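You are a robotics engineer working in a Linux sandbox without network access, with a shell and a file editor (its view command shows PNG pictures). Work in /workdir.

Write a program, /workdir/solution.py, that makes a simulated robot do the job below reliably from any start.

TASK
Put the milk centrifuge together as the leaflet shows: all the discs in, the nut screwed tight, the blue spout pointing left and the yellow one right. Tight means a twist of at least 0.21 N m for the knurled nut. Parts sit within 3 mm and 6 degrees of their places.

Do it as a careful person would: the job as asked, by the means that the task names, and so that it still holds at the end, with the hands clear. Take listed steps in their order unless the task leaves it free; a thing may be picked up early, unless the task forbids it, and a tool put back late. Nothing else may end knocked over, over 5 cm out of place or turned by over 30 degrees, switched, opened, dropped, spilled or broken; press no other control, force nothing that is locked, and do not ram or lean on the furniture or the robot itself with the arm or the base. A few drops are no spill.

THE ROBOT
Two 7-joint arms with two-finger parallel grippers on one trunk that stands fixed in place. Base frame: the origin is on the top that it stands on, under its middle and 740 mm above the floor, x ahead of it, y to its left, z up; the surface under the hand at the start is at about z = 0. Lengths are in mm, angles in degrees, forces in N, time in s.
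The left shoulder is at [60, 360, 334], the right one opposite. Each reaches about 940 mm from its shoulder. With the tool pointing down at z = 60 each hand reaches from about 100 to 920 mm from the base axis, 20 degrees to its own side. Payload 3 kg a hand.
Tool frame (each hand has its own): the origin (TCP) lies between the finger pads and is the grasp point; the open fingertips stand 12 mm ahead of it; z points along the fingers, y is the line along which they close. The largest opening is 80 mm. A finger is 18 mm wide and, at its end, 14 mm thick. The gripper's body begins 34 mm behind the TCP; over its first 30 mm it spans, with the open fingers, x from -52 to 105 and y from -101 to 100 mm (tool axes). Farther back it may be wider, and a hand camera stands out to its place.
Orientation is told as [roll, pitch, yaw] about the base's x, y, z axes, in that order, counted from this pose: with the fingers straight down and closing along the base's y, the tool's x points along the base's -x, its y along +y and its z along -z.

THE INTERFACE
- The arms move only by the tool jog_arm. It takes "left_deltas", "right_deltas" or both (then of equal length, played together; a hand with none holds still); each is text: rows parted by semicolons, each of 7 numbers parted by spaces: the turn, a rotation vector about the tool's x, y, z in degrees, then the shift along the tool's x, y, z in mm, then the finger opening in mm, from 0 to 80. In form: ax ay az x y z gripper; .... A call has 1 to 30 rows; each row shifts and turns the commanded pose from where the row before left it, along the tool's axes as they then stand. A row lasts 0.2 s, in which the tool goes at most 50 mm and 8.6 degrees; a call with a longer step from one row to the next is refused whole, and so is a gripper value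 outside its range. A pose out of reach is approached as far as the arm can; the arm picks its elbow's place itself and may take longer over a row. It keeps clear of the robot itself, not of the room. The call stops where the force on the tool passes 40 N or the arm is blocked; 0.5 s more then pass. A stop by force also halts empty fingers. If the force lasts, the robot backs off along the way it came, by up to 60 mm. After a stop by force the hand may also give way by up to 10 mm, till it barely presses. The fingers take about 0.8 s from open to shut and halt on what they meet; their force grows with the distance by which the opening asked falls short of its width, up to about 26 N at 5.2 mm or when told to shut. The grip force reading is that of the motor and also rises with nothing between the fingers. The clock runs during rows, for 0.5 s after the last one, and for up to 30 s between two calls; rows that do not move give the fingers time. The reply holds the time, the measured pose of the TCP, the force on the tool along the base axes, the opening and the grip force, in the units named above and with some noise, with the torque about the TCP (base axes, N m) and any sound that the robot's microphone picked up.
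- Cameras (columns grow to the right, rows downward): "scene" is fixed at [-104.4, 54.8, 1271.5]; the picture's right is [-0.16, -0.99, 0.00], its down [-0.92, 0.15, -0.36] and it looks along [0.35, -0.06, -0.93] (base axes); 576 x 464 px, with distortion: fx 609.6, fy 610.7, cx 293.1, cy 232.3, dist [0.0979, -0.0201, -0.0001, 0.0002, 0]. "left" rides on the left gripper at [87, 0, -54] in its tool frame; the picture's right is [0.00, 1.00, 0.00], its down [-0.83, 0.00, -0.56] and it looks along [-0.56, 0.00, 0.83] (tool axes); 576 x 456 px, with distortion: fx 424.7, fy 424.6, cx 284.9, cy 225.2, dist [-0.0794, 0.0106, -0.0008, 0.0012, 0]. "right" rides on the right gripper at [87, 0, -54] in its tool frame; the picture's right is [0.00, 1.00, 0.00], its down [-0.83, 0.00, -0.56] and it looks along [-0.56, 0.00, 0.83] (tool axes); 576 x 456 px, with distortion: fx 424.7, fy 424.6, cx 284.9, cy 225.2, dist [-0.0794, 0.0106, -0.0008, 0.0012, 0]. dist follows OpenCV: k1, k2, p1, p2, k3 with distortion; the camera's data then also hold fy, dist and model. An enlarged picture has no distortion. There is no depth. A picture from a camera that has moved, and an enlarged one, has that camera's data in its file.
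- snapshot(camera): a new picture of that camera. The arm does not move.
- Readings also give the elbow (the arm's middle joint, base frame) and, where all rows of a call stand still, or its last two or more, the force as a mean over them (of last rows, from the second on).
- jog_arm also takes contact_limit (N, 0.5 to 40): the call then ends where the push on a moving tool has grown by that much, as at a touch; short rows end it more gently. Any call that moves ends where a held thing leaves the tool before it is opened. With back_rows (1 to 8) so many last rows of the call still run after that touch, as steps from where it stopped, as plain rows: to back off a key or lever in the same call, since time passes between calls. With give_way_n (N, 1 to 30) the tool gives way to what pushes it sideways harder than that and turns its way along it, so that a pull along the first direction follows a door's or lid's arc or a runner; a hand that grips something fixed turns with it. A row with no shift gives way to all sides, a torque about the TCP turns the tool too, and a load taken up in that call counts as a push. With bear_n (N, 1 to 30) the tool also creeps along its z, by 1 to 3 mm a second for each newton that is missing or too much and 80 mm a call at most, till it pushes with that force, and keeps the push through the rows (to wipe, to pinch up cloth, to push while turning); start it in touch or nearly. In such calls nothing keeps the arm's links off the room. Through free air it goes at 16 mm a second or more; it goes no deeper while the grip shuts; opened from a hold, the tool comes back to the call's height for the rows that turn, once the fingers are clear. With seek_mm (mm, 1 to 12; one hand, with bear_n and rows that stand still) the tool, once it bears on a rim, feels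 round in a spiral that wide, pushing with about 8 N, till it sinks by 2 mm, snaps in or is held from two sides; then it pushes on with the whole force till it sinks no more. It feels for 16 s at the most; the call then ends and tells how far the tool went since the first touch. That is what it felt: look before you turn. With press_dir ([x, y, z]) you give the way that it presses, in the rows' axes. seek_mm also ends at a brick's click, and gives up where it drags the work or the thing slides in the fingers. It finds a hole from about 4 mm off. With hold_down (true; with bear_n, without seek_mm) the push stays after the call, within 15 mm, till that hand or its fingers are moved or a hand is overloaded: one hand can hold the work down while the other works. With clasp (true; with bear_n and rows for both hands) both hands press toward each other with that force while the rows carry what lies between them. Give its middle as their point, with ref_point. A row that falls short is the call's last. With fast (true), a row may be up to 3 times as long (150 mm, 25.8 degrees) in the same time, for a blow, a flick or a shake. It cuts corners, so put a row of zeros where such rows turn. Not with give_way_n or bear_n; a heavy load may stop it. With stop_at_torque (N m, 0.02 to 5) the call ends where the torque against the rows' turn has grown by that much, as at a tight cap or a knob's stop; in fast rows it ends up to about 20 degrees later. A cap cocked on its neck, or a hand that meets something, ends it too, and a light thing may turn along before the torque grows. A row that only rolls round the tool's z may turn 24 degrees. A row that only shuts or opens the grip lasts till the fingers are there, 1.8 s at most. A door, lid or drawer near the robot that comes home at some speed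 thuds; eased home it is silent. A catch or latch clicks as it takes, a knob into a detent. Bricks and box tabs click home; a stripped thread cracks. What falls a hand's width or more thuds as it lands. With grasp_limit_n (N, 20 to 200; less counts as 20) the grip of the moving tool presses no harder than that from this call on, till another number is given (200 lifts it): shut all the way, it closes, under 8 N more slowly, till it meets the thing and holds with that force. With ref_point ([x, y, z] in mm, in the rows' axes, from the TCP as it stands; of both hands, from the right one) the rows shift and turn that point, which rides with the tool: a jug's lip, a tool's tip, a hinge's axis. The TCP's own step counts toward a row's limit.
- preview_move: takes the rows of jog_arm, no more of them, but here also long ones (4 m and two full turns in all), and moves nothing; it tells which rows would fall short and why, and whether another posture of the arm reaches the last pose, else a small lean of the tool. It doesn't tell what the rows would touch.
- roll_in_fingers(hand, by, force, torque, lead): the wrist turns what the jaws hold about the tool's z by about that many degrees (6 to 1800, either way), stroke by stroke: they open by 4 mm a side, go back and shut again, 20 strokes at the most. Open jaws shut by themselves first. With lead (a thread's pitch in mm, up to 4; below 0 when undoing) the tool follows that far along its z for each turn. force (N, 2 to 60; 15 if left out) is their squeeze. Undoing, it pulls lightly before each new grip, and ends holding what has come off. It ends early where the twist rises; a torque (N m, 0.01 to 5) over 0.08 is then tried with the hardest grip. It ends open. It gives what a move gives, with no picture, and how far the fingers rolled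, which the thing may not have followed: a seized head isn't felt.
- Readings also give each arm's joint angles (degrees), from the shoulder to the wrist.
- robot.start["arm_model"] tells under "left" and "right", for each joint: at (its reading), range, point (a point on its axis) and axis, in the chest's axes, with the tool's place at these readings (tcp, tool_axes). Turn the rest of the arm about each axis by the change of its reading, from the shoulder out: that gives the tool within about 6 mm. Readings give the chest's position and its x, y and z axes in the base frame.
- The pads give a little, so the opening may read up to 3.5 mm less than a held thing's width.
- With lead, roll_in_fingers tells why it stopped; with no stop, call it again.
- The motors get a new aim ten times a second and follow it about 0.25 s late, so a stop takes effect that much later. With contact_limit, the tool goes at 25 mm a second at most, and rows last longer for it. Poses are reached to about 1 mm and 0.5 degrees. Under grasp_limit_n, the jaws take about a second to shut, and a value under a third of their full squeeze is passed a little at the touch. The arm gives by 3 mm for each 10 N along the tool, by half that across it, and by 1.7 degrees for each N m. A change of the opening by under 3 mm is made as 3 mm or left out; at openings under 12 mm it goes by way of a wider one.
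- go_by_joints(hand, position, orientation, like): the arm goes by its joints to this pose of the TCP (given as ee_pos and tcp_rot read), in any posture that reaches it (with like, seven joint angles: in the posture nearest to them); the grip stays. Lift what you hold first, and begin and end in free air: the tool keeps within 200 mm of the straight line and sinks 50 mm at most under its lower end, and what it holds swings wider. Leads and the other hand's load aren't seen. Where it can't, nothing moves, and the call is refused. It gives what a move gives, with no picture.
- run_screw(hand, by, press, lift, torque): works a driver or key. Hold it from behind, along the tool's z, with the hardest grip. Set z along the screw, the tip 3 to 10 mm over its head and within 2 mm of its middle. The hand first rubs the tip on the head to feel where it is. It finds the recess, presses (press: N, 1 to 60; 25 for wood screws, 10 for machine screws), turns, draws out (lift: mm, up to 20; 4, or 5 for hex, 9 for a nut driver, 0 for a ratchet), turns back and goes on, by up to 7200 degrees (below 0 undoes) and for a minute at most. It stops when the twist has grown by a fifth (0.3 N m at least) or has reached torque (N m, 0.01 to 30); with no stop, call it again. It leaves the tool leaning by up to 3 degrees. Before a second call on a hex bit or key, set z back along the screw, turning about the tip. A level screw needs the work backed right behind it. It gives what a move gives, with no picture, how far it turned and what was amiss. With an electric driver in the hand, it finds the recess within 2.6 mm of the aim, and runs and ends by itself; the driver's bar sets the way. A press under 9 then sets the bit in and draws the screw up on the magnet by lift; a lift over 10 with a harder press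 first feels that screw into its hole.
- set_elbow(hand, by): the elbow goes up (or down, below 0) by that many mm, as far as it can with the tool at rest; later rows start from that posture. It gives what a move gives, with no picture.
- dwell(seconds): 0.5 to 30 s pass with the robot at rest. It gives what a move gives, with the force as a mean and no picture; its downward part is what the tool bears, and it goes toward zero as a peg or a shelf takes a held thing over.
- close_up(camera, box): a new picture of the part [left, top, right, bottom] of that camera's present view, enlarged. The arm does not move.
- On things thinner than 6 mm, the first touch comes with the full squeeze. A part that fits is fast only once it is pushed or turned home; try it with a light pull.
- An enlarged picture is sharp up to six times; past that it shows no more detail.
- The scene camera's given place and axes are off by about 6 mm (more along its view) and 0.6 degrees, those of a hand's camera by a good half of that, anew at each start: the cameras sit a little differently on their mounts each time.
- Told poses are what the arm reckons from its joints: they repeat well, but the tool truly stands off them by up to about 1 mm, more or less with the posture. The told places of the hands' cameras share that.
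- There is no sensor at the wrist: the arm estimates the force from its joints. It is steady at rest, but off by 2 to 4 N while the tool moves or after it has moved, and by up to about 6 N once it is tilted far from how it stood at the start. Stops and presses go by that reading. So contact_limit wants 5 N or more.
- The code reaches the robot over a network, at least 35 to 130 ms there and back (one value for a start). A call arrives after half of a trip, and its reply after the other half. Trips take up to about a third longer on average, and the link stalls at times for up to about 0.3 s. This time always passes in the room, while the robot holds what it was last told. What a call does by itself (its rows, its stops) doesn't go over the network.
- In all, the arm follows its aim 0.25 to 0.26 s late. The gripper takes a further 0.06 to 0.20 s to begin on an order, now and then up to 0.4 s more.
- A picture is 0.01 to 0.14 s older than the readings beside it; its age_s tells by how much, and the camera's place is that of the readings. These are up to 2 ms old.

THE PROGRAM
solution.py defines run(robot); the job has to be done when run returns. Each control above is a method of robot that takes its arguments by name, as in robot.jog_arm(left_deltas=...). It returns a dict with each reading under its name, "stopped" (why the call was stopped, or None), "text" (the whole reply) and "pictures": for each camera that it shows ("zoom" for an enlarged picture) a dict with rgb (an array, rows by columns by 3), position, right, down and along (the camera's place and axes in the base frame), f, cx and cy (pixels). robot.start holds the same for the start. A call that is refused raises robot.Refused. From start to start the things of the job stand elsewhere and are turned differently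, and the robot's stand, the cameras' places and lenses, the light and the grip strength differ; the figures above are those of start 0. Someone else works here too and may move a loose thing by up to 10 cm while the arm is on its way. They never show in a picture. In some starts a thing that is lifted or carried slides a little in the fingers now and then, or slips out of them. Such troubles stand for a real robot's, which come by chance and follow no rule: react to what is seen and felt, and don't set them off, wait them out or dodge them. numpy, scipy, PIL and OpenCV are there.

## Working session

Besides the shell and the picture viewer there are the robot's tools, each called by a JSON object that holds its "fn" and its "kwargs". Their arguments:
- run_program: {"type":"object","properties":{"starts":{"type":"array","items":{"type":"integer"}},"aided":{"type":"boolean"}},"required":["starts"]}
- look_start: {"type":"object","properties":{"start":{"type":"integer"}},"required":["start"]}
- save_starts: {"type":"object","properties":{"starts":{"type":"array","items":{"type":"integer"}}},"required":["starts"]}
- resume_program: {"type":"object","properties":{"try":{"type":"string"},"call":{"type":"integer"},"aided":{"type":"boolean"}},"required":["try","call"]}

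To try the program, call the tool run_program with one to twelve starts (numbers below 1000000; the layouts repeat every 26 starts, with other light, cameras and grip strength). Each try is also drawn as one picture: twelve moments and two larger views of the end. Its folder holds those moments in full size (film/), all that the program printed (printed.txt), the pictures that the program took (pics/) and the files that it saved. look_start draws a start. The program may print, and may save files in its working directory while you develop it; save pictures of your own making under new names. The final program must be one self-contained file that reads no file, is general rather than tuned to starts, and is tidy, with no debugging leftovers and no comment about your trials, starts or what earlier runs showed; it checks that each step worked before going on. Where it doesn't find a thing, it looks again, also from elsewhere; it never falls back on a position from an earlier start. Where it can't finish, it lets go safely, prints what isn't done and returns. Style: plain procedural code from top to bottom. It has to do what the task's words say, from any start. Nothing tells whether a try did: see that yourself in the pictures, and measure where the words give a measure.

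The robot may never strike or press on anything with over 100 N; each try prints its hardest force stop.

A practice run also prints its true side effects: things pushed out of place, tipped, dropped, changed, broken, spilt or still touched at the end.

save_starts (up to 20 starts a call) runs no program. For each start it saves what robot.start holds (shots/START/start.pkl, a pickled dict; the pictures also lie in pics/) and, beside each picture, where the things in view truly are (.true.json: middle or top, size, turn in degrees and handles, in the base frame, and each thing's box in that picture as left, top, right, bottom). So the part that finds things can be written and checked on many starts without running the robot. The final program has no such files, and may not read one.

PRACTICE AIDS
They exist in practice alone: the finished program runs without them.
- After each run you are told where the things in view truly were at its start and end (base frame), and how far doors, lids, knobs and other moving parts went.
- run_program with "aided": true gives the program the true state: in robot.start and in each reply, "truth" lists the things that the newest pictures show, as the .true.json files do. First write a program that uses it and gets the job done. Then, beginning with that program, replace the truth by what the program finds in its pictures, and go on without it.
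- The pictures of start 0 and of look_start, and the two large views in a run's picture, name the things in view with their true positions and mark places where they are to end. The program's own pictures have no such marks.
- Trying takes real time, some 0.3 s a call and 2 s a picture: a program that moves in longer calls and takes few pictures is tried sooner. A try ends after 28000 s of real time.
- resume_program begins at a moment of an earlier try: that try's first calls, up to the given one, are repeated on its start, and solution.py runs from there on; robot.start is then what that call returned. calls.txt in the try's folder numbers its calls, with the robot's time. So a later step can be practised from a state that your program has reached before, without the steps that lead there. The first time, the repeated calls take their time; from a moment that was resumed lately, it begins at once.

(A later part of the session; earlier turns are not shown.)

```bash
cd /workdir && ls runs/051_start24 && cat runs/051_start24/notes.txt | cut -c1-220 | head -230
```

```text
calls.txt
film
film.png
log.pkl
notes.txt
pics
printed.txt
solution.py
13|20|24 calibrated left 4 [ 1.1  2.3  3.7 -0.3  0.1 -0.2  4.7 -0.8] 0.37 [309.8   0.2]
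30|45|53 calibrated right 4 [ 1.7  0.2 -4.3 -0.1  0.2  0.1  0.9 -0.1] 0.42 [310.7   0.1]
38|58|77 machine yaw -0.50 leaflet [613.1  -0.8] 0.06 0.44
38|58|78 wood [344.6 329. ] [319.5 157.6] 88.70
38|58|78 wood [ 546. -200.] [52. 52.] 90.00
38|58|120 found [('disc', 301.0, 289.0, 18.0, 0.58), ('disc', 303.0, 371.0, 18.0, 0.54), ('disc', 299.0, 207.0, 18.0, 0.53), ('disc', 385.0, 369.0, 18.0, 0.52), ('disc', 383.0, 287.0, 18.0, 0.52), ('disc', 387.0, 451.0, 
38|58|120 ===== base
41|93|151    review brass disc 0.53 0.88
41|93|151    review base 0.39 0.68
41|93|151 plan base left [ 23.2  19.6   5.2 129.2  -3.4  31.3 -14. ] pitch 0 span 19 99.25 58.03
45|98|156 measured base [534.5 100.1  -0.7] [-0.5 -0.5 -0.7] tilt 0.30 0.40
45|98|156    level [534.2 100.3  -0.2] 0.36
47|99|158 measured base [534.2  99.8  -0.7] [-0.  -0.5 -0.5] tilt 0.30 0.42
47|99|158    level [534.   99.9  -0.4] 0.36
51|105|163    lower  -0.55
51|105|163 down [-0.2  0.2 -0.5] [0.7, -1.1, 1.1]
52|106|164 shut 18.40 23.50 [1.3, -1.4, 1.1]
53|106|165 gripped [-0.5 -0.7 46.9] [-0.3 -0.4 -0.3] 0.42 free [-0.1  0.   0.1] [-0.1 -0.  -0. ] 0.43
56|109|172 in hand base same 0.36 slid 0.36 [-0.1  0.   0.1] [0. 0. 0.] 18.40 of 0.43
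56|109|172 place base [ 36.1 -11.   19.2 146.1   4.9  44.7 -24. ] 55.22
59|112|177 in hand base same 0.33 slid 0.33 [-0.1  0.   0.1] [-0. -0. -0.] 18.40 of 0.43
61|114|179 in hand base same 0.33 slid 0.33 [-0.1  0.1  0. ] [-0.  -0.1 -0. ] 18.40 of 0.43
61|114|179 under [-0.2  0.1  0. ] 0.37
64|122|192    lower stopped in row 4 (left hand): the force on the tool changed  2.21
64|122|192 lowered [ 0.1 -0.3 -0.3] home 0.00 [0.2, -1.4, -1.5]
68|126|197 seated base [ 0.5 -0.3 -0.1] tilt 0.29 yaw 0.00 0.36 off [ 0.5 -0.3 -0.1] 0.36
68|126|197    level [ 0.4 -0.2 -0. ] 0.35
68|126|197 RIGHT
68|126|197 ===== ring
71|132|205    review disc 0.60 0.41
71|132|205    review ring 0.63 0.02
71|132|205    review hood 0.44 0.80
71|132|205 plan ring left [  2.   41.3 -20.3  99.5   1.   81.6 -19. ] pitch 42 span 5.50 82.60 52.13
75|136|209 measured ring [542.1 566.   -1.1] [-0.1 -1.2 -1.1] tilt 0.13 0.50
75|136|209    level [542.1 565.8  -0.2] 0.47
77|137|212 measured ring [542.4 565.7  -0.8] [ 0.2 -0.2 -0.7] tilt 0.30 0.42
77|137|212    level [542.4 565.6  -0.3] 0.40
82|142|217    lower  0.35
82|142|217 down [ 0.1 -0.2  0.4] [2.2, -1.1, 2.1]
83|144|219 shut 4.40 24.00 [2.2, -1.2, 2.2]
84|144|220 gripped [-8.5 31.7 15.1] [-2.3 -1.4 -0.1] 0.39 free [-0.1  0.   0.2] [-0.4  0.9 -0.4] 0.41
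87|147|226 in hand ring same 0.45 slid 0.50 [-0.5  0.3  0.8] [-0.9  0.2 -0.8] 4.40 of 0.41
87|147|226 place ring [ 14.1  22.3  41.  115.    3.4  86.   26. ] 54.81
91|152|235 in hand ring same 0.41 slid 0.47 [-0.7  0.4  0.9] [-0.8 -0.5 -0.7] 4.40 of 0.41
93|154|239 in hand ring same 0.41 slid 0.46 [-0.7  0.3  1. ] [-0.8  0.6 -0.7] 4.40 of 0.41
93|154|239 under [-0.5 -0.7 81.9] 0.42
98|159|247    lower stopped in row 4 (left hand): the force on the tool changed  1.13
98|159|247 lowered [-0.5 -0.3  2.7] home 1.50 [0.8, -1.6, 4.1]
102|163|256 seated ring [-1.6  0.4  1. ] tilt 2.31 yaw 0.02 0.45 off [-1.6  0.4  0.7] 0.48
102|163|257    level [-1.5  0.6  0.2] 0.38
102|163|257 RIGHT
102|163|257 ===== cone
104|167|261    review disc 0.64 0.44
104|167|261    review disc 0.65 0.44
104|167|261    review disc 0.66 0.38
104|167|261    review hood 0.42 0.73
104|167|261    review cone 0.46 0.32
104|167|261 plan cone left [ -1.9  10.1   9.2 147.   -4.1  23.1  26. ] pitch 0 span 26.40 100.79 56.09
108|172|266 measured cone [505.7 296.   -0.8] [ 0.3 -1.  -0.8] tilt 0.43 0.38
108|172|266    level [505.5 295.9  -0.1] 0.33
110|173|268 measured cone [505.9 295.9  -0.4] [ 0.4  0.  -0.2] tilt 0.37 0.38
110|173|268    level [505.9 295.8  -0.1] 0.35
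114|179|273    lower  -0.07
114|179|273 down [ 0.1  0.1 -0.1] [-0.4, -0.8, 0.5]
115|180|275 shut 26.00 24.20 [-0.3, -0.8, 0.4]
116|180|276 gripped [ 0.2 -0.6 38. ] [-0.1 -0.7  0. ] 0.39 free [-0.   0.   0.2] [-0.1  0.4 -0. ] 0.39
119|184|282 in hand cone same 0.42 slid 0.43 [-0.1  0.   0.2] [-0.   0.2 -0. ] 26.00 of 0.39
119|184|283 place cone [ 37.6 -10.   17.7 146.9   4.8  42.8  36. ] 55.25
122|187|289 in hand cone same 0.43 slid 0.43 [-0.1  0.   0.1] [-0.   0.1 -0. ] 26.00 of 0.39
124|188|292 in hand cone same 0.44 slid 0.44 [-0.1  0.   0.1] [-0.   0.1 -0. ] 26.00 of 0.39
124|188|292 under [-1.1  0.9 87.7] 0.34
130|198|310    lower stopped in row 5 (left hand): the force on the tool changed  2.20
130|198|310 lowered [ 0.   0.7 -0.3] home 0.00 [0.9, -0.4, 2.2]
134|202|316 seated cone [ 0.7  0.9 -0.7] tilt 0.49 yaw 0.00 0.35 off [ 0.7  0.9 -0.6] 0.35
134|202|316    level [ 0.3  0.9 -0.1] 0.31
134|202|316 RIGHT
134|202|316 ===== disc
139|211|325    review disc 0.75 1.69
139|211|325    review disc 0.75 1.85
139|211|325    review disc 0.72 1.69
139|211|325    review disc 0.67 1.89
139|211|325    review disc 0.63 1.95
139|211|325    review disc 0.67 2.10
139|211|325    review disc 0.57 1.35
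139|211|325 plan disc right [ 59.7  43.1  11.6  92.3 -11.1  45.7 -44. ] pitch 0 span 58 88.99 4.80
143|217|331 measured disc [301.5 287.5  17.8] [ 0.3 -1.3 -0.5] tilt 0.08 0.51
143|217|331    level [301.6 287.3  18.1] 0.49
145|218|333 measured disc [301.3 287.7  17.5] [-0.3  0.3 -0.6] tilt 0.18 0.51
145|218|333    level [301.4 287.4  17.8] 0.47
151|224|337    lower  0.11
151|224|337 down [ 0.2 -0.4  0.1] [0.1, 0.4, 0.2]
152|226|340 shut 57.20 24.00 [0.1, 0.3, 0.4]
153|226|342 gripped [-0.3  0.2  8.8] [-0.1 -0.2 -0.2] 0.46 free [-0.1 -0.   0.1] [ 0.2 -0.   0. ] 0.47
156|229|348 in hand disc same 0.50 slid 0.52 [-0.2  0.   0.2] [-0.1 -0.1 -0. ] 57.20 of 0.47
156|229|349 place disc [ 56.9  -5.8  -1.7 148.   -0.6  38.  -34. ] 54.87
159|233|355 in hand disc same 0.43 slid 0.44 [-0.2  0.   0.1] [-0.1 -0.1 -0. ] 57.20 of 0.47
161|234|358 in hand disc same 0.50 slid 0.52 [-0.2  0.   0.3] [-0.  -0.1 -0. ] 56.80 of 0.47
161|234|358 under [ 0.   0.6 91.9] 0.35
167|242|368    lower  -0.60
167|242|368 lowered [-0.2 -0.1 22.4] home 23.01 [1.4, 0.0, 0.6]
171|246|374 seated disc [-0.   0.9  0.1] tilt 0.72 yaw 0.00 0.61 off [-0.1  0.8  0.2] 0.60
171|246|374    level [-0.   1.1 -0. ] 0.58
171|246|374 RIGHT
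171|246|374 ===== disc
173|251|380    review disc 0.75 1.24
173|251|380    review disc 0.60 1.18
173|251|380    review disc 0.67 1.46
173|251|380    review disc 0.58 1.61
173|251|380    review disc 0.70 1.72
173|251|380    review disc 0.63 1.35
173|251|380 plan disc right [ 50.6  64.6  36.1  61.9 -36.4  63.8 -34. ] pitch 0 span 58 87.69 4.80
177|256|386 measured disc [303.1 369.7  17.6] [ 0.1 -1.1 -0.7] tilt 0.13 0.52
177|256|386    level [303.2 369.4  18.1] 0.49
179|258|388 measured disc [303.2 369.6  17.5] [ 0.   0.2 -0.6] tilt 0.19 0.51
179|258|388    level [303.3 369.4  17.8] 0.47
183|262|392    lower  1.59
183|262|392 down [0.7 0.2 1.6] [0.3, -0.7, -0.9]
184|264|394 shut 57.00 23.70 [0.6, -0.9, -0.1]
185|264|395 gripped [0.2 0.2 9.3] [ 0.4  0.  -0.4] 0.43 free [-0.2 -0.   0.2] [ 0.1 -0.1 -0. ] 0.45
188|267|401 in hand disc same 0.54 slid 0.55 [-0.2 -0.1  0.2] [ 0.1 -0.1 -0. ] 57.00 of 0.45
188|267|401 place disc [ 55.4  -6.   -0.1 148.3  -0.4  37.4  -4. ] 53.68
191|272|409 in hand disc same 0.56 slid 0.56 [ 0.  -0.   0.3] [-0.1  0.   0. ] 56.80 of 0.45
193|273|412 in hand disc same 0.59 slid 0.60 [ 0.  -0.   0.3] [-0.1  0.   0. ] 56.80 of 0.45
193|273|412 under [-0.2  1.1 95. ] 0.56
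197|278|421    lower  0.10
197|278|421 lowered [ 0.3  0.3 19.1] home 19.04 [1.2, -1.1, 0.2]
201|282|425 seated disc [-0.7  0.8 -0.2] tilt 0.24 yaw 0.00 0.55 off [-0.7  0.8 -0.2] 0.55
201|282|425    level [-0.8  0.8 -0.1] 0.54
201|282|425 RIGHT
201|282|425 ===== disc
203|287|429    review disc 0.70 1.65
203|287|429    review disc 0.64 1.80
203|287|429    review disc 0.56 1.05
203|287|429 plan disc right [ 60.5  31.6   6.7 112.6  -5.9  36.2  -4. ] pitch 0 span 58 92.20 4.80
207|290|433 measured disc [299.8 205.5  17.7] [ 0.4 -1.4 -0.6] tilt 0.13 0.47
207|290|433    level [299.7 205.3  18.1] 0.45
209|292|434 measured disc [299.6 205.5  17.6] [-0.1  0.2 -0.5] tilt 0.24 0.51
209|292|434    level [299.5 205.3  17.9] 0.48
214|297|438    lower  0.41
214|297|438 down [-1.1 -0.2  0.4] [-0.4, 0.2, -0.4]
215|299|440 shut 55.70 24.20 [-0.8, -0.2, 0.5]
216|299|441 gripped [-0.1  0.2  9.2] [-0.9  0.  -0.3] 0.51 free [-0.1 -0.   0.1] [0.1 0.  0. ] 0.52
219|302|447 in hand disc same 0.59 slid 0.59 [-0.1  0.   0.1] [-0. -0. -0.] 55.70 of 0.52
219|302|447 place disc [ 60.6  -5.9  -5.4 148.   -0.9  38.  -19. ] 54.79
222|305|453 in hand disc same 0.51 slid 0.52 [-0.2  0.   0.1] [-0.  -0.2 -0. ] 55.70 of 0.52
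224|307|456 in hand disc same 0.55 slid 0.55 [-0.2  0.   0.1] [ 0.1 -0.1 -0. ] 55.70 of 0.52
224|307|456 under [-0.7  0.3 98.4] 0.57
227|311|463    lower  0.10
227|311|463 lowered [ 0.2 -0.2 15.7] home 15.62 [0.5, -0.7, -0.2]
231|315|468 seated disc [-0.1  0.7 -0.2] tilt 0.40 yaw 0.00 0.52 off [-0.2  0.7 -0.2] 0.52
231|315|468    level [-0.2  0.7 -0.1] 0.51
231|315|468 RIGHT
231|315|468 ===== disc
233|320|474    review disc 0.73 1.02
233|320|474    review disc 0.64 1.15
233|320|474    review disc 0.74 1.26
233|320|474    review disc 0.62 1.15
233|320|475    review hood 0.46 1.08
233|320|475 plan disc right [ 65.9  68.7   0.1  44.1  -0.1  67.2 -24. ] pitch 0 span 58 91.32 4.80
237|326|479 measured disc [384.8 367.6  17.7] [-0.3 -1.5 -0.6] tilt 0.21 0.48
237|326|479    level [384.7 367.3  18.1] 0.45
239|327|481 measured disc [384.9 367.8  17.5] [ 0.2  0.5 -0.6] tilt 0.14 0.52
239|327|481    level [384.9 367.6  17.8] 0.49
243|332|484    lower  0.12
243|332|484 down [-0.1 -0.1  0.1] [0.4, 0.4, -0.2]
244|333|486 shut 57.20 24.20 [0.9, 0.4, 0.4]
245|333|487 gripped [-0.1  0.2  8.7] [-0.3  0.  -0.1] 0.49 free [-0.1 -0.1  0.1] [0.2 0.  0. ] 0.49
248|337|492 in hand disc same 0.49 slid 0.50 [-0.2 -0.   0.2] [ 0.1 -0.1  0. ] 57.20 of 0.49
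248|337|492 place disc [ 57.1  -5.8  -2.  148.   -0.2  37.9 -34. ] 54.02
251|342|499 in hand disc same 0.43 slid 0.43 [-0.2  0.   0.1] [-0.1 -0.1  0. ] 57.20 of 0.49
253|343|502 in hand disc same 0.50 slid 0.51 [-0.2 -0.   0.2] [ 0.  -0.1  0. ] 57.20 of 0.49
253|343|502 under [ -0.4   0.6 102. ] 0.56
256|347|507    lower  0.60
256|347|507 lowered [ 0.2 -0.1 13.2] home 12.59 [1.3, -0.8, 0.2]
260|352|512 seated disc [ 0.2  0.5 -0.1] tilt 0.21 yaw 0.00 0.41 off [ 0.2  0.5 -0.2] 0.41
260|352|512    level [ 0.2  0.4 -0. ] 0.41
260|352|512 RIGHT
260|352|512 ===== disc
262|357|518    review disc 0.71 1.59
262|357|518    review disc 0.70 2.04
262|357|518    review disc 0.59 1.10
262|357|518    review hood 0.48 1.80
262|357|518 plan disc right [ 59.6  48.    4.9  82.5  -4.8  49.7 -39. ] pitch 0 span 58 91.96 4.80
266|362|523 measured disc [383.2 285.7  17.7] [-0.1 -1.5 -0.6] tilt 0.22 0.49
266|362|523    level [383.2 285.6  18.1] 0.46
268|363|524 measured disc [383.3 285.8  17.4] [ 0.   0.3 -0.7] tilt 0.16 0.50
268|363|524    level [383.3 285.5  17.7] 0.46
273|369|528    lower  0.27
273|369|528 down [0.1 0.5 0.3] [1.0, 0.6, 0.2]
274|370|530 shut 55.70 23.40 [0.5, -0.5, -0.2]
275|370|531 gripped [0.7 0.2 9.3] [-0.  -0.9 -0.2] 0.44 free [-0.  -0.   0.1] [0.1 0.2 0. ] 0.45
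278|373|537 in hand disc same 0.55 slid 0.57 [-0.3 -0.   0.1] [ 0.  -0.3  0. ] 55.70 of 0.45
278|373|537 place disc [ 57.1  -5.6  -1.8 147.6  -0.3  38.6 -49. ] 54.80
281|377|545 in hand disc same 0.42 slid 0.45 [-0.3  0.1  0.1] [-0.1 -0.4 -0. ] 55.50 of 0.45
283|378|548 in hand disc same 0.46 slid 0.49 [-0.3 -0.   0.1] [ 0.1 -0.3  0. ] 55.50 of 0.45
283|378|548 under [  0.2   0.3 105.5] 0.54
286|383|555    lower  0.50
286|383|555 lowered [ 0.1 -0.6  9. ] home 8.50 [0.3, -1.5, -0.5]
290|387|559 seated disc [ 0.5  0.1 -0. ] tilt 0.36 yaw 0.00 0.42 off [ 0.5  0.1 -0.1] 0.41
290|387|560    level [ 0.5  0.2 -0. ] 0.41
290|387|560 RIGHT
290|387|560 ===== disc
294|394|566    review disc 0.67 0.84
294|394|566    review hood 0.38 0.57
294|394|566 plan disc left [ 62.9 -49.6 -96.6 159.4 -79.1  50.4  -9. ] pitch 0 span 58 72.07 4.80
299|400|571 measured disc [386.  450.   18.1] [-0.9 -1.2 -0.2] tilt 0.38 0.43
299|400|571    level [386.  450.   18.2] 0.42
301|402|573 measured disc [386.1 449.9  17.8] [ 0.1 -0.1 -0.4] tilt 0.30 0.49
301|402|573    level [386. 450.  18.] 0.47
306|407|578    lower  -0.07
306|407|578 down [-0.5 -0.3 -0.1] [-0.6, -1.5, 2.3]
307|409|580 shut 55.70 24.40 [-0.6, -1.6, 2.3]
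308|409|581 gripped [-0.6 -0.7  8.4] [-0.5 -1.2  0. ] 0.51 free [0.  0.1 0. ] [-0.3  0.1 -0. ] 0.52
311|412|588 in hand disc same 0.49 slid 0.49 [-0.1 -0.   0. ] [ 0.  -0.2  0. ] 55.70 of 0.52
311|412|589 place disc [ 28.3  -6.6  27.3 148.1   5.   38.  -24. ] 53.11
314|417|600 in hand disc same 0.47 slid 0.47 [-0. -0. -0.] [ 0.  -0.1  0. ] 55.70 of 0.52
316|419|604 in hand disc same 0.45 slid 0.46 [-0.1 -0.1  0. ] [ 0.  -0.2  0. ] 55.70 of 0.52
316|419|604 under [  0.2   0.5 109.1] 0.52
318|422|610    lower stopped in row 8 (left hand): the force on the tool changed  8.10
320|425|623    lower  0.20
320|425|623 lowered [0.8 0.3 6.1] home 5.87 [-0.3, -1.9, 1.5]
324|429|634 seated disc [ 0.4  1.2 -0.1] tilt 0.81 yaw 0.00 0.40 off [ 0.4  1.2 -0.1] 0.40
324|429|634    level [ 0.5  1.  -0. ] 0.38
324|429|634 RIGHT
324|429|634 ===== disc
326|440|652    review disc 0.48 0.74
326|440|652 plan disc left [  22.9   16.1  -26.   164.  -138.6  -15.2  -24. ] pitch -10 span -47 29.88 0
332|450|660 measured disc [195.6 350.4  -0.7] [-0.3 -0.8 -1.8] tilt 0.29 0.43
332|450|660    level [195.8 350.4  -0.5] 0.39
334|451|662 measured disc [195.5 350.4  -0.9] [-0.3 -0.  -0.4] tilt 0.31 0.39
```

View /workdir/runs/051_start24/film.png

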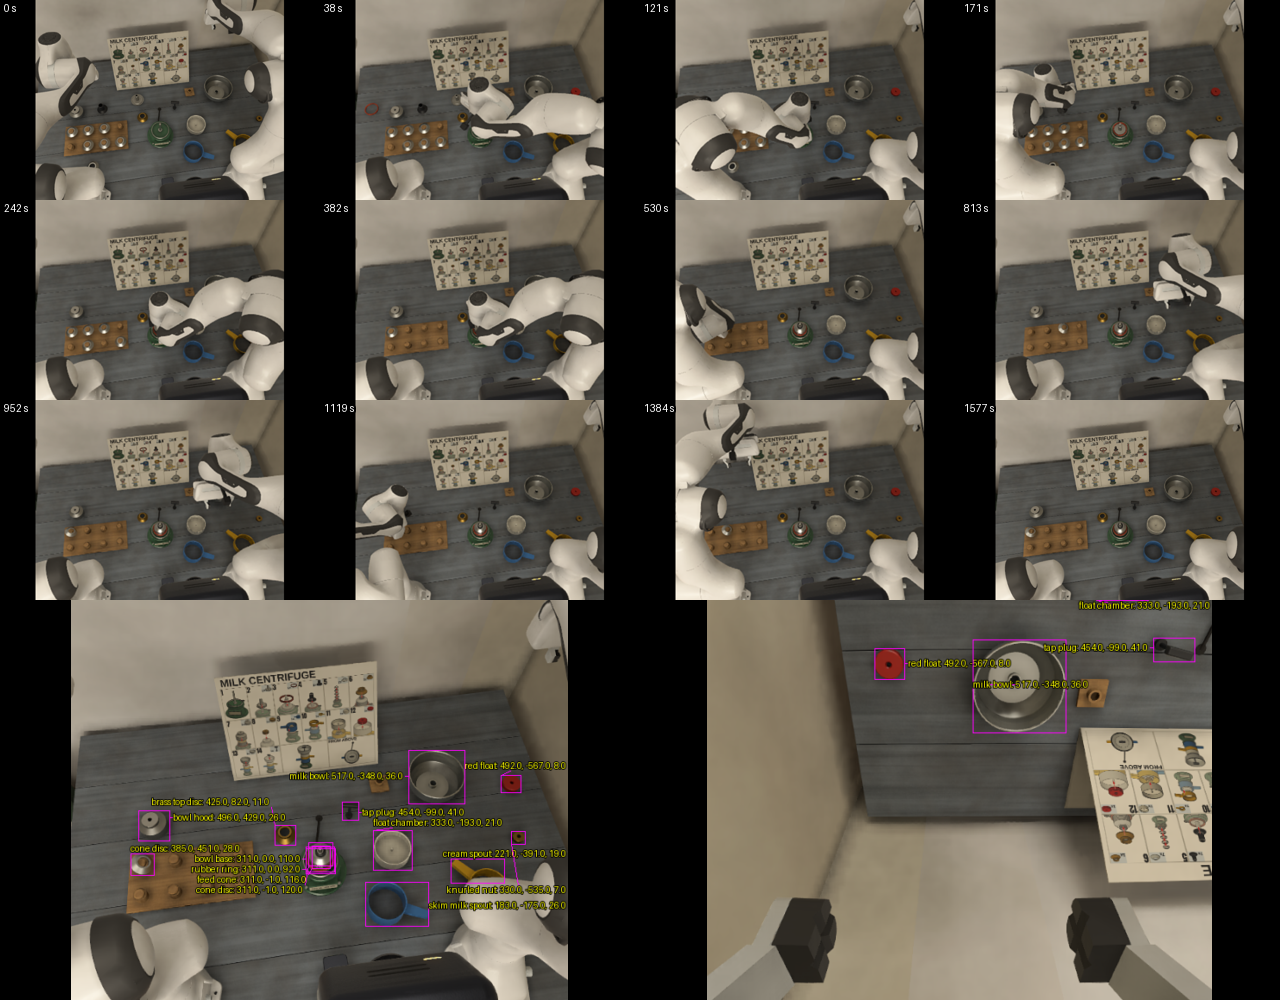

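```bash
cd /workdir && cat runs/051_start24/notes.txt | cut -c1-240 | sed -n 226,340p; echo ------; grep -n "dragged" -B12 -A28 runs/051_start50/notes.txt | cut -c1-200
```

```text
326|440|652    review disc 0.48 0.74
326|440|652 plan disc left [  22.9   16.1  -26.   164.  -138.6  -15.2  -24. ] pitch -10 span -47 29.88 0
332|450|660 measured disc [195.6 350.4  -0.7] [-0.3 -0.8 -1.8] tilt 0.29 0.43
332|450|660    level [195.8 350.4  -0.5] 0.39
334|451|662 measured disc [195.5 350.4  -0.9] [-0.3 -0.  -0.4] tilt 0.31 0.39
334|451|662    level [195.9 350.4  -0.4] 0.35
338|456|665    lower  0.51
338|456|665 down [-0.  -0.3  0.5] [0.7, 0.3, 2.4]
340|461|670 dragged [24.6 91.8  0. ] [220.6 440.2  -0.4]
345|472|682    review disc 0.45 1.38
345|472|682 plan disc left [ -35.9   13.2   -5.5  164.9 -147.2   -2.3  -44. ] pitch 0 span 58 74.14 11.44
351|480|689 measured disc [222.3 439.7  -0.5] [ 1.7 -0.5 -0.1] tilt 0.27 0.50
351|480|689    level [222.3 439.7  -0.4] 0.49
353|481|691 measured disc [222.3 440.   -0.7] [-0.   0.3 -0.3] tilt 0.31 0.48
353|481|691    level [222.4 440.   -0.5] 0.48
357|486|694    lower stopped in row 3 (left hand): the force on the tool changed  2.74
357|486|694 down [ 0.3 -0.2  2.7] [-0.4, -1.3, 1.2]
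358|488|696 shut 56.40 23.80 [-0.4, -1.2, 1.3]
359|488|697 gripped [-0.3 -0.8 13.1] [-0.3  0.3  0.1] 0.46 free [ 0.2  0.  -0.1] [-0.2  0.2 -0. ] 0.48
362|490|701 in hand disc same 0.50 slid 0.52 [-0.2  0.   0.1] [ 0.  -0.3  0. ] 56.40 of 0.48
362|490|708 aside disc [385.4 448.8  18.3] 120.00 64.83 [ 31.1 -14.9  -5.2   2.3 143.3  17.9   2.4]
363|503|722 refused left [ -65.2  -17.   -20.1  154.7 -108.2  -20.6  -26.9] [ -3.8  -2.2 -12.2 167.3  -2.   14.7 -44. ]
363|503|722 refused left [ -65.2  -17.   -20.1  154.7 -108.2  -20.6  -26.9] [-34.5  -9.6 -16.1 161.  -55.1  -3.  -35.5]
367|508|729 in hand disc same 0.47 slid 0.48 [-0.1 -0.   0.1] [ 0.1 -0.1 -0. ] 56.40 of 0.48
370|513|735    lower stopped in row 9 (left hand): the force on the tool changed  2.08
375|521|743    review hood 0.39 0.23
375|521|743    review disc 0.65 1.41
375|521|743 plan disc left [  6.   -1.2 -21.7 167.1  -1.8  14.  -44. ] pitch 0 span 58 73.69 4.80
379|525|747 measured disc [385.6 449.1  17.9] [ 0.1  0.4 -0.4] tilt 0.10 0.43
379|525|747    level [385.5 449.1  18.1] 0.41
381|526|748 measured disc [385.5 448.6  17.6] [ 0.  -0.5 -0.6] tilt 0.19 0.49
381|526|748    level [385.3 448.7  17.8] 0.46
385|531|752    lower  0.28
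385|531|752 down [-0.7  0.4  0.3] [0.3, -0.7, 0.7]
386|532|753 shut 56.60 24.20 [0.2, -0.7, 0.6]
387|532|754 gripped [-1.2 -0.4  8.6] [ 0.2 -0.5  0. ] 0.37 free [ 0.2 -0.4 -0.5] [ 1.4 -0.5 -0. ] 0.52
390|536|758 in hand disc same 0.51 slid 0.51 [-0.1 -0.1  0.1] [ 0.2  0.  -0. ] 56.60 of 0.52
390|536|759 place disc [ 45.8  -6.3   9.8 148.8  -0.8  36.5 -34. ] 55.23
394|541|766 in hand disc same 0.38 slid 0.48 [ 0.5 -0.1  0.1] [0.8 0.3 0. ] 56.00 of 0.52
396|542|769 in hand disc same 0.44 slid 0.44 [-0.1  0.   0. ] [ 0.  -0.1 -0. ] 56.00 of 0.52
396|542|769 under [  0.1   1.1 112.6] 0.40
402|549|797    lower stopped in row 5 (left hand): the force on the tool changed  4.90
402|549|797 lowered [0.2 0.5 8.7] home 3.80 [-0.8, -1.0, 2.0]
404|550|802 in hand disc same 0.05 slid 0.34 [ 0.5  0.2 -0.6] [ 3.9 14.6 -0. ] 55.50 of 0.52
404|550|802    tipped [-14.4  15.2   0. ]
408|556|835    lower stopped in row 6 (left hand): the force on the tool changed  4.61
408|556|835 lowered [-0.6  0.4  8.4] home 3.80 [0.1, -1.7, 2.8]
411|558|844 in hand disc same 0.06 slid 0.41 [-0.2 -0.2 -0. ] [-1.  -9.3  0.3] 55.30 of 0.52
411|558|844    tipped [ 9.1 -4.  -0. ]
414|562|867    lower stopped in row 3 (left hand): the force on the tool changed  5.63
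416|564|890    lower stopped in row 2 (left hand): the force on the tool changed  4.73
416|564|890 lowered [-0.8  0.1  8.5] home 3.80 [0.4, -0.8, 1.6]
418|565|896 in hand disc same 0.04 slid 0.33 [ 0.   0.5 -0.6] [ 3.3 11.1 -0.3] 54.90 of 0.52
418|565|896    tipped [-10.7  13.2   0. ]
421|570|926    lower stopped in row 3 (left hand): the force on the tool changed  3.58
421|570|926 lowered [-0.4  0.1  7.4] home 3.80 [-0.4, -0.7, 1.9]
423|571|936 in hand disc same 0.34 slid 0.41 [ 0.4 -0.6 -0.1] [ 0.4  0.6 -0.1] 54.90 of 0.52
423|571|936    tipped [0. 0. 0.]
429|577|969    lower stopped in row 3 (left hand): the force on the tool changed  3.88
429|577|969 lowered [-1.6 -0.3  7.7] home 3.80 [0.2, 0.7, 1.8]
431|578|978 in hand disc same 0.32 slid 0.41 [ 0.4 -0.6 -0.1] [ 0.5  0.7 -0.1] 54.90 of 0.52
431|578|978    tipped [-0.6  2.1  0. ]
435|583|994    lower stopped in row 7 (left hand): the force on the tool changed  6.61
436|584|1008    lower stopped in row 1 (left hand): the force on the tool changed  6.21
436|584|1008 lowered [ 1.  -0.8 10. ] home 3.80 [-1.3, -0.1, 0.2]
438|585|1015 in hand disc same 0.17 slid 0.46 [ 0.  -0.1 -0.4] [ 0.9  1.  -0.3] 54.90 of 0.52
438|585|1015    tipped [-0.9  3.6  0. ]
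445|592|1039    lower stopped in row 3 (left hand): the force on the tool changed  4.47
445|592|1039 lowered [-0.9  1.1  8.3] home 3.80 [-0.1, -1.6, 1.8]
447|593|1047 in hand disc same 0.32 slid 0.45 [-0.1 -0.  -0.1] [ 0.  -1.2 -0. ] 54.90 of 0.52
447|593|1047    tipped [ 1.1  0.1 -0. ]
453|600|1076    lower stopped in row 4 (left hand): the force on the tool changed  4.95
453|600|1076 lowered [-0.9 -1.3  8.8] home 3.80 [-0.1, 0.1, 2.6]
453|600|1076 SETBACK the disc does not go in
454|602|1085 aside disc [385.5 448.2  18.3] -0.00 73.03 [ -59.1   10.4  -18.1   -4.3    4.5   30.6 -139.7]
458|609|1095 in hand disc same 0.25 slid 0.37 [0.1 0.  0. ] [ 0.4  1.2 -0.1] 54.70 of 0.52
461|614|1101    lower stopped in row 3 (left hand): the force on the tool changed  7.97
464|618|1106 ===== disc
466|624|1112    review hood 0.39 0.71
466|624|1112    review disc 0.30 2.37
466|624|1112 plan disc left [   6.2   -1.2  -22.   167.1   -1.8   14.  -179. ] pitch 0 span 58 72.88 4.80
470|630|1117 measured disc [383.5 451.8  17.5] [-1.9  3.1 -0.8] tilt 1.03 0.13
470|630|1117    level [383.9 451.7  18.3] 0.11
470|630|1117 SETBACK the disc is not where it was
471|632|1119 ===== disc
475|642|1130 search [385.5 448.7] ['disc'] 1 disc [384.5 454.6  21.8] 29 0.27
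475|642|1132    search gives [384.4 454.6  21.6] 29 0.24
507|718|1225    review hood 0.39 0.73
507|718|1225    review disc 0.49 0.24
507|718|1225 plan disc left [ -8.6   3.2   1.2 156.3 -41.5  41.7 -29. ] pitch 0 span 58 93.02 7.33
511|722|1229 measured disc [383.7 454.6  21.6] [-0.7  0.   0. ] tilt 29.91 0.44
513|723|1230 measured disc [383.7 454.6  21.4] [-0.  -0.  -0.3] tilt 29.67 0.50
517|728|1234    lower  0.29
517|728|1234 down [-0.5 -0.3  0.3] [-1.4, -1.4, 3.3]
518|730|1235 shut 55.50 23.40 [-1.4, -1.4, 3.2]
519|730|1236 gripped [-0.7  0.  10.4] [-0.2 -0.9 -0.1] 0.27 free [ 0.7 -0.7 -0.9] [2.6 0.1 1.5] 0.50
522|733|1241 in hand disc same 0.36 slid 0.52 [-0.3 -0.1  0.5] [-0.1  0.4 -0.1] 55.50 of 0.50
522|733|1246 aside disc [383.2 284.7  18.3] 90.00 65.37 [  1.8  -5.1  18.1  10.6  35.3 -25.4  78.9]
525|742|1260 in hand disc same 0.49 slid 0.49 [-0.2 -0.   0.1] [ 0.1 -0.1 -0. ] 55.50 of 0.50
527|745|1264    lower stopped in row 4 (left hand): the force on the tool changed  10.16
528|747|1266    lower stopped in row 2 (left hand): the force on the tool changed  10.06
535|760|1278    review hood 0.47 1.71
535|760|1278    review disc 0.31 1.09
535|760|1278 plan disc right [59.3 47.6  5.1 83.3 -5.  49.4 -9. ] pitch 0 span 58 90.04 4.80
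539|765|1282 measured disc [383.4 285.7  19.2] [-0.3  1.2  0.9] tilt 2.49 0.20
539|765|1282    level [383.2 285.5  18.3] 0.20
539|765|1282 SETBACK the disc is not where it was
540|767|1284 ===== disc
546|779|1296 search [383.7 284.5] ['disc'] 1 disc [382.3 288.9  22.4] 30 0.27
546|779|1299    search gives [382.3 289.   21.9] 30 0.33
580|859|1385    review hood 0.47 1.81
580|859|1385    review disc 0.56 0.85
580|859|1385 plan disc left [ -7.5   2.7  29.2 157.4 -44.8  42.8 -29. ] pitch 0 span 58 85.92 6.87
586|868|1391 measured disc [381.9 289.3  21.8] [-0.3  0.3 -0.1] tilt 30.08 0.47
588|869|1393 measured disc [381.8 289.5  21.4] [-0.2  0.1 -0.4] tilt 29.89 0.46
------
228-331|430|651 seated disc [-0.2 -0.3 -0.6] tilt 0.32 yaw 0.00 0.44 off [-0.2 -0.2 -0.6] 0.43
229-331|430|651    level [-0.2 -0.1 -0.1] 0.40
230-331|430|651 RIGHT
231-331|430|651 ===== disc
232-333|442|668    review disc 0.61 0.70
233-333|442|668 plan disc left [  17.6   16.2  -19.6  162.9 -142.6  -14.8  -19. ] pitch -10 span -47 31.35 0
234-339|451|676 measured disc [195.7 349.9  -0.8] [-0.8  0.6 -0.7] tilt 0.15 0.59
235-339|451|676    level [196.  349.8  -0.5] 0.56
236-341|452|677 measured disc [196.1 349.8  -0.9] [ 0.  -0.  -0.4] tilt 0.19 0.60
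237-341|452|677    level [196.3 349.8  -0.6] 0.56
238-345|457|681    lower  0.72
239-345|457|681 down [-0.3 -0.3  0.7] [-0.2, 1.0, 0.8]
240:347|462|687 dragged [24.6 91.8  0. ] [220.  440.2  -0.6]
241-352|473|699    review disc 0.55 2.53
242-352|473|699 plan disc left [ -36.2   13.2   -5.2  165.  -147.3   -2.2  -44. ] pitch 0 span 58 73.99 12.45
243-358|482|709 measured disc [222.5 438.8  -1.2] [ 2.4 -1.3 -0.6] tilt 0.33 0.63
244-358|482|709    level [222.7 438.9  -0.9] 0.57
245-360|483|710 measured disc [222.6 438.8  -1.1] [-0.2 -0.1 -0.2] tilt 0.29 0.62
246-360|483|710    level [222.7 438.9  -0.8] 0.57
247-364|488|714    lower stopped in row 4 (left hand): the force on the tool changed  2.62
248-364|488|714 down [0.5 0.1 2.6] [1.6, -0.9, 1.8]
249-365|489|715 shut 56.50 21.30 [2.1, 0.1, 1.1]
250-366|489|716 gripped [-0.5  0.4 13.3] [ 0.3 -0.3 -0.2] 0.61 free [-0. -0.  0.] [0.1 0.  0. ] 0.62
251-369|492|720 in hand disc same 0.63 slid 0.63 [-0.1  0.   0.1] [ 0.  -0.2  0. ] 56.50 of 0.62
252-369|492|722 aside disc [386.9 450.8  18.3] 120.00 65.54 [ 32.3 -14.6  -6.2   1.3 141.4  17.5   4.5]
253-370|496|728 refused left [ -64.2   -3.9  -23.5  169.1 -144.   -20.1  -46.9] [ -2.6  -2.2 -13.4 167.   -1.9  15.  -44. ]
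254-370|496|728 refused left [ -64.2   -3.9  -23.5  169.1 -144.   -20.1  -46.9] [-33.4  -3.  -18.5 168.1 -73.   -2.6 -45.5]
255-374|502|735 in hand disc same 0.58 slid 0.58 [-0.1  0.   0.1] [ 0.  -0.1 -0. ] 56.50 of 0.62
256-377|507|741    lower stopped in row 8 (left hand): the force on the tool changed  1.98
257-382|515|749    review hood 0.49 0.68
258-382|515|749    review disc 0.72 0.72
259-382|515|749 plan disc left [ 17.4  -1.  -33.6 166.7  -2.2  14.1 -44. ] pitch 0 span 58 73.19 4.80
260-386|519|753 measured disc [387.1 450.5  17.4] [ 0.1 -0.4 -0.9] tilt 0.11 0.51
261-386|519|753    level [386.8 450.7  18. ] 0.46
262-388|520|754 measured disc [387.2 450.8  17.2] [ 0.4  0.1 -0.7] tilt 0.20 0.60
263-388|520|754    level [386.9 451.   17.5] 0.54
264-392|525|758    lower  0.05
265-392|525|758 down [-0.2  0.2  0.1] [0.4, 0.2, 1.9]
266-393|527|760 shut 57.00 20.70 [0.5, 0.0, 2.0]
267-394|527|761 gripped [-0.4  0.4  8.9] [ 0.4  0.4 -0.3] 0.60 free [-0.1  0.   0.1] [-0.  -0.1 -0. ] 0.60
268-397|530|765 in hand disc same 0.59 slid 0.59 [-0.1 -0.   0.1] [ 0.1  0.1 -0. ] 57.00 of 0.60
```

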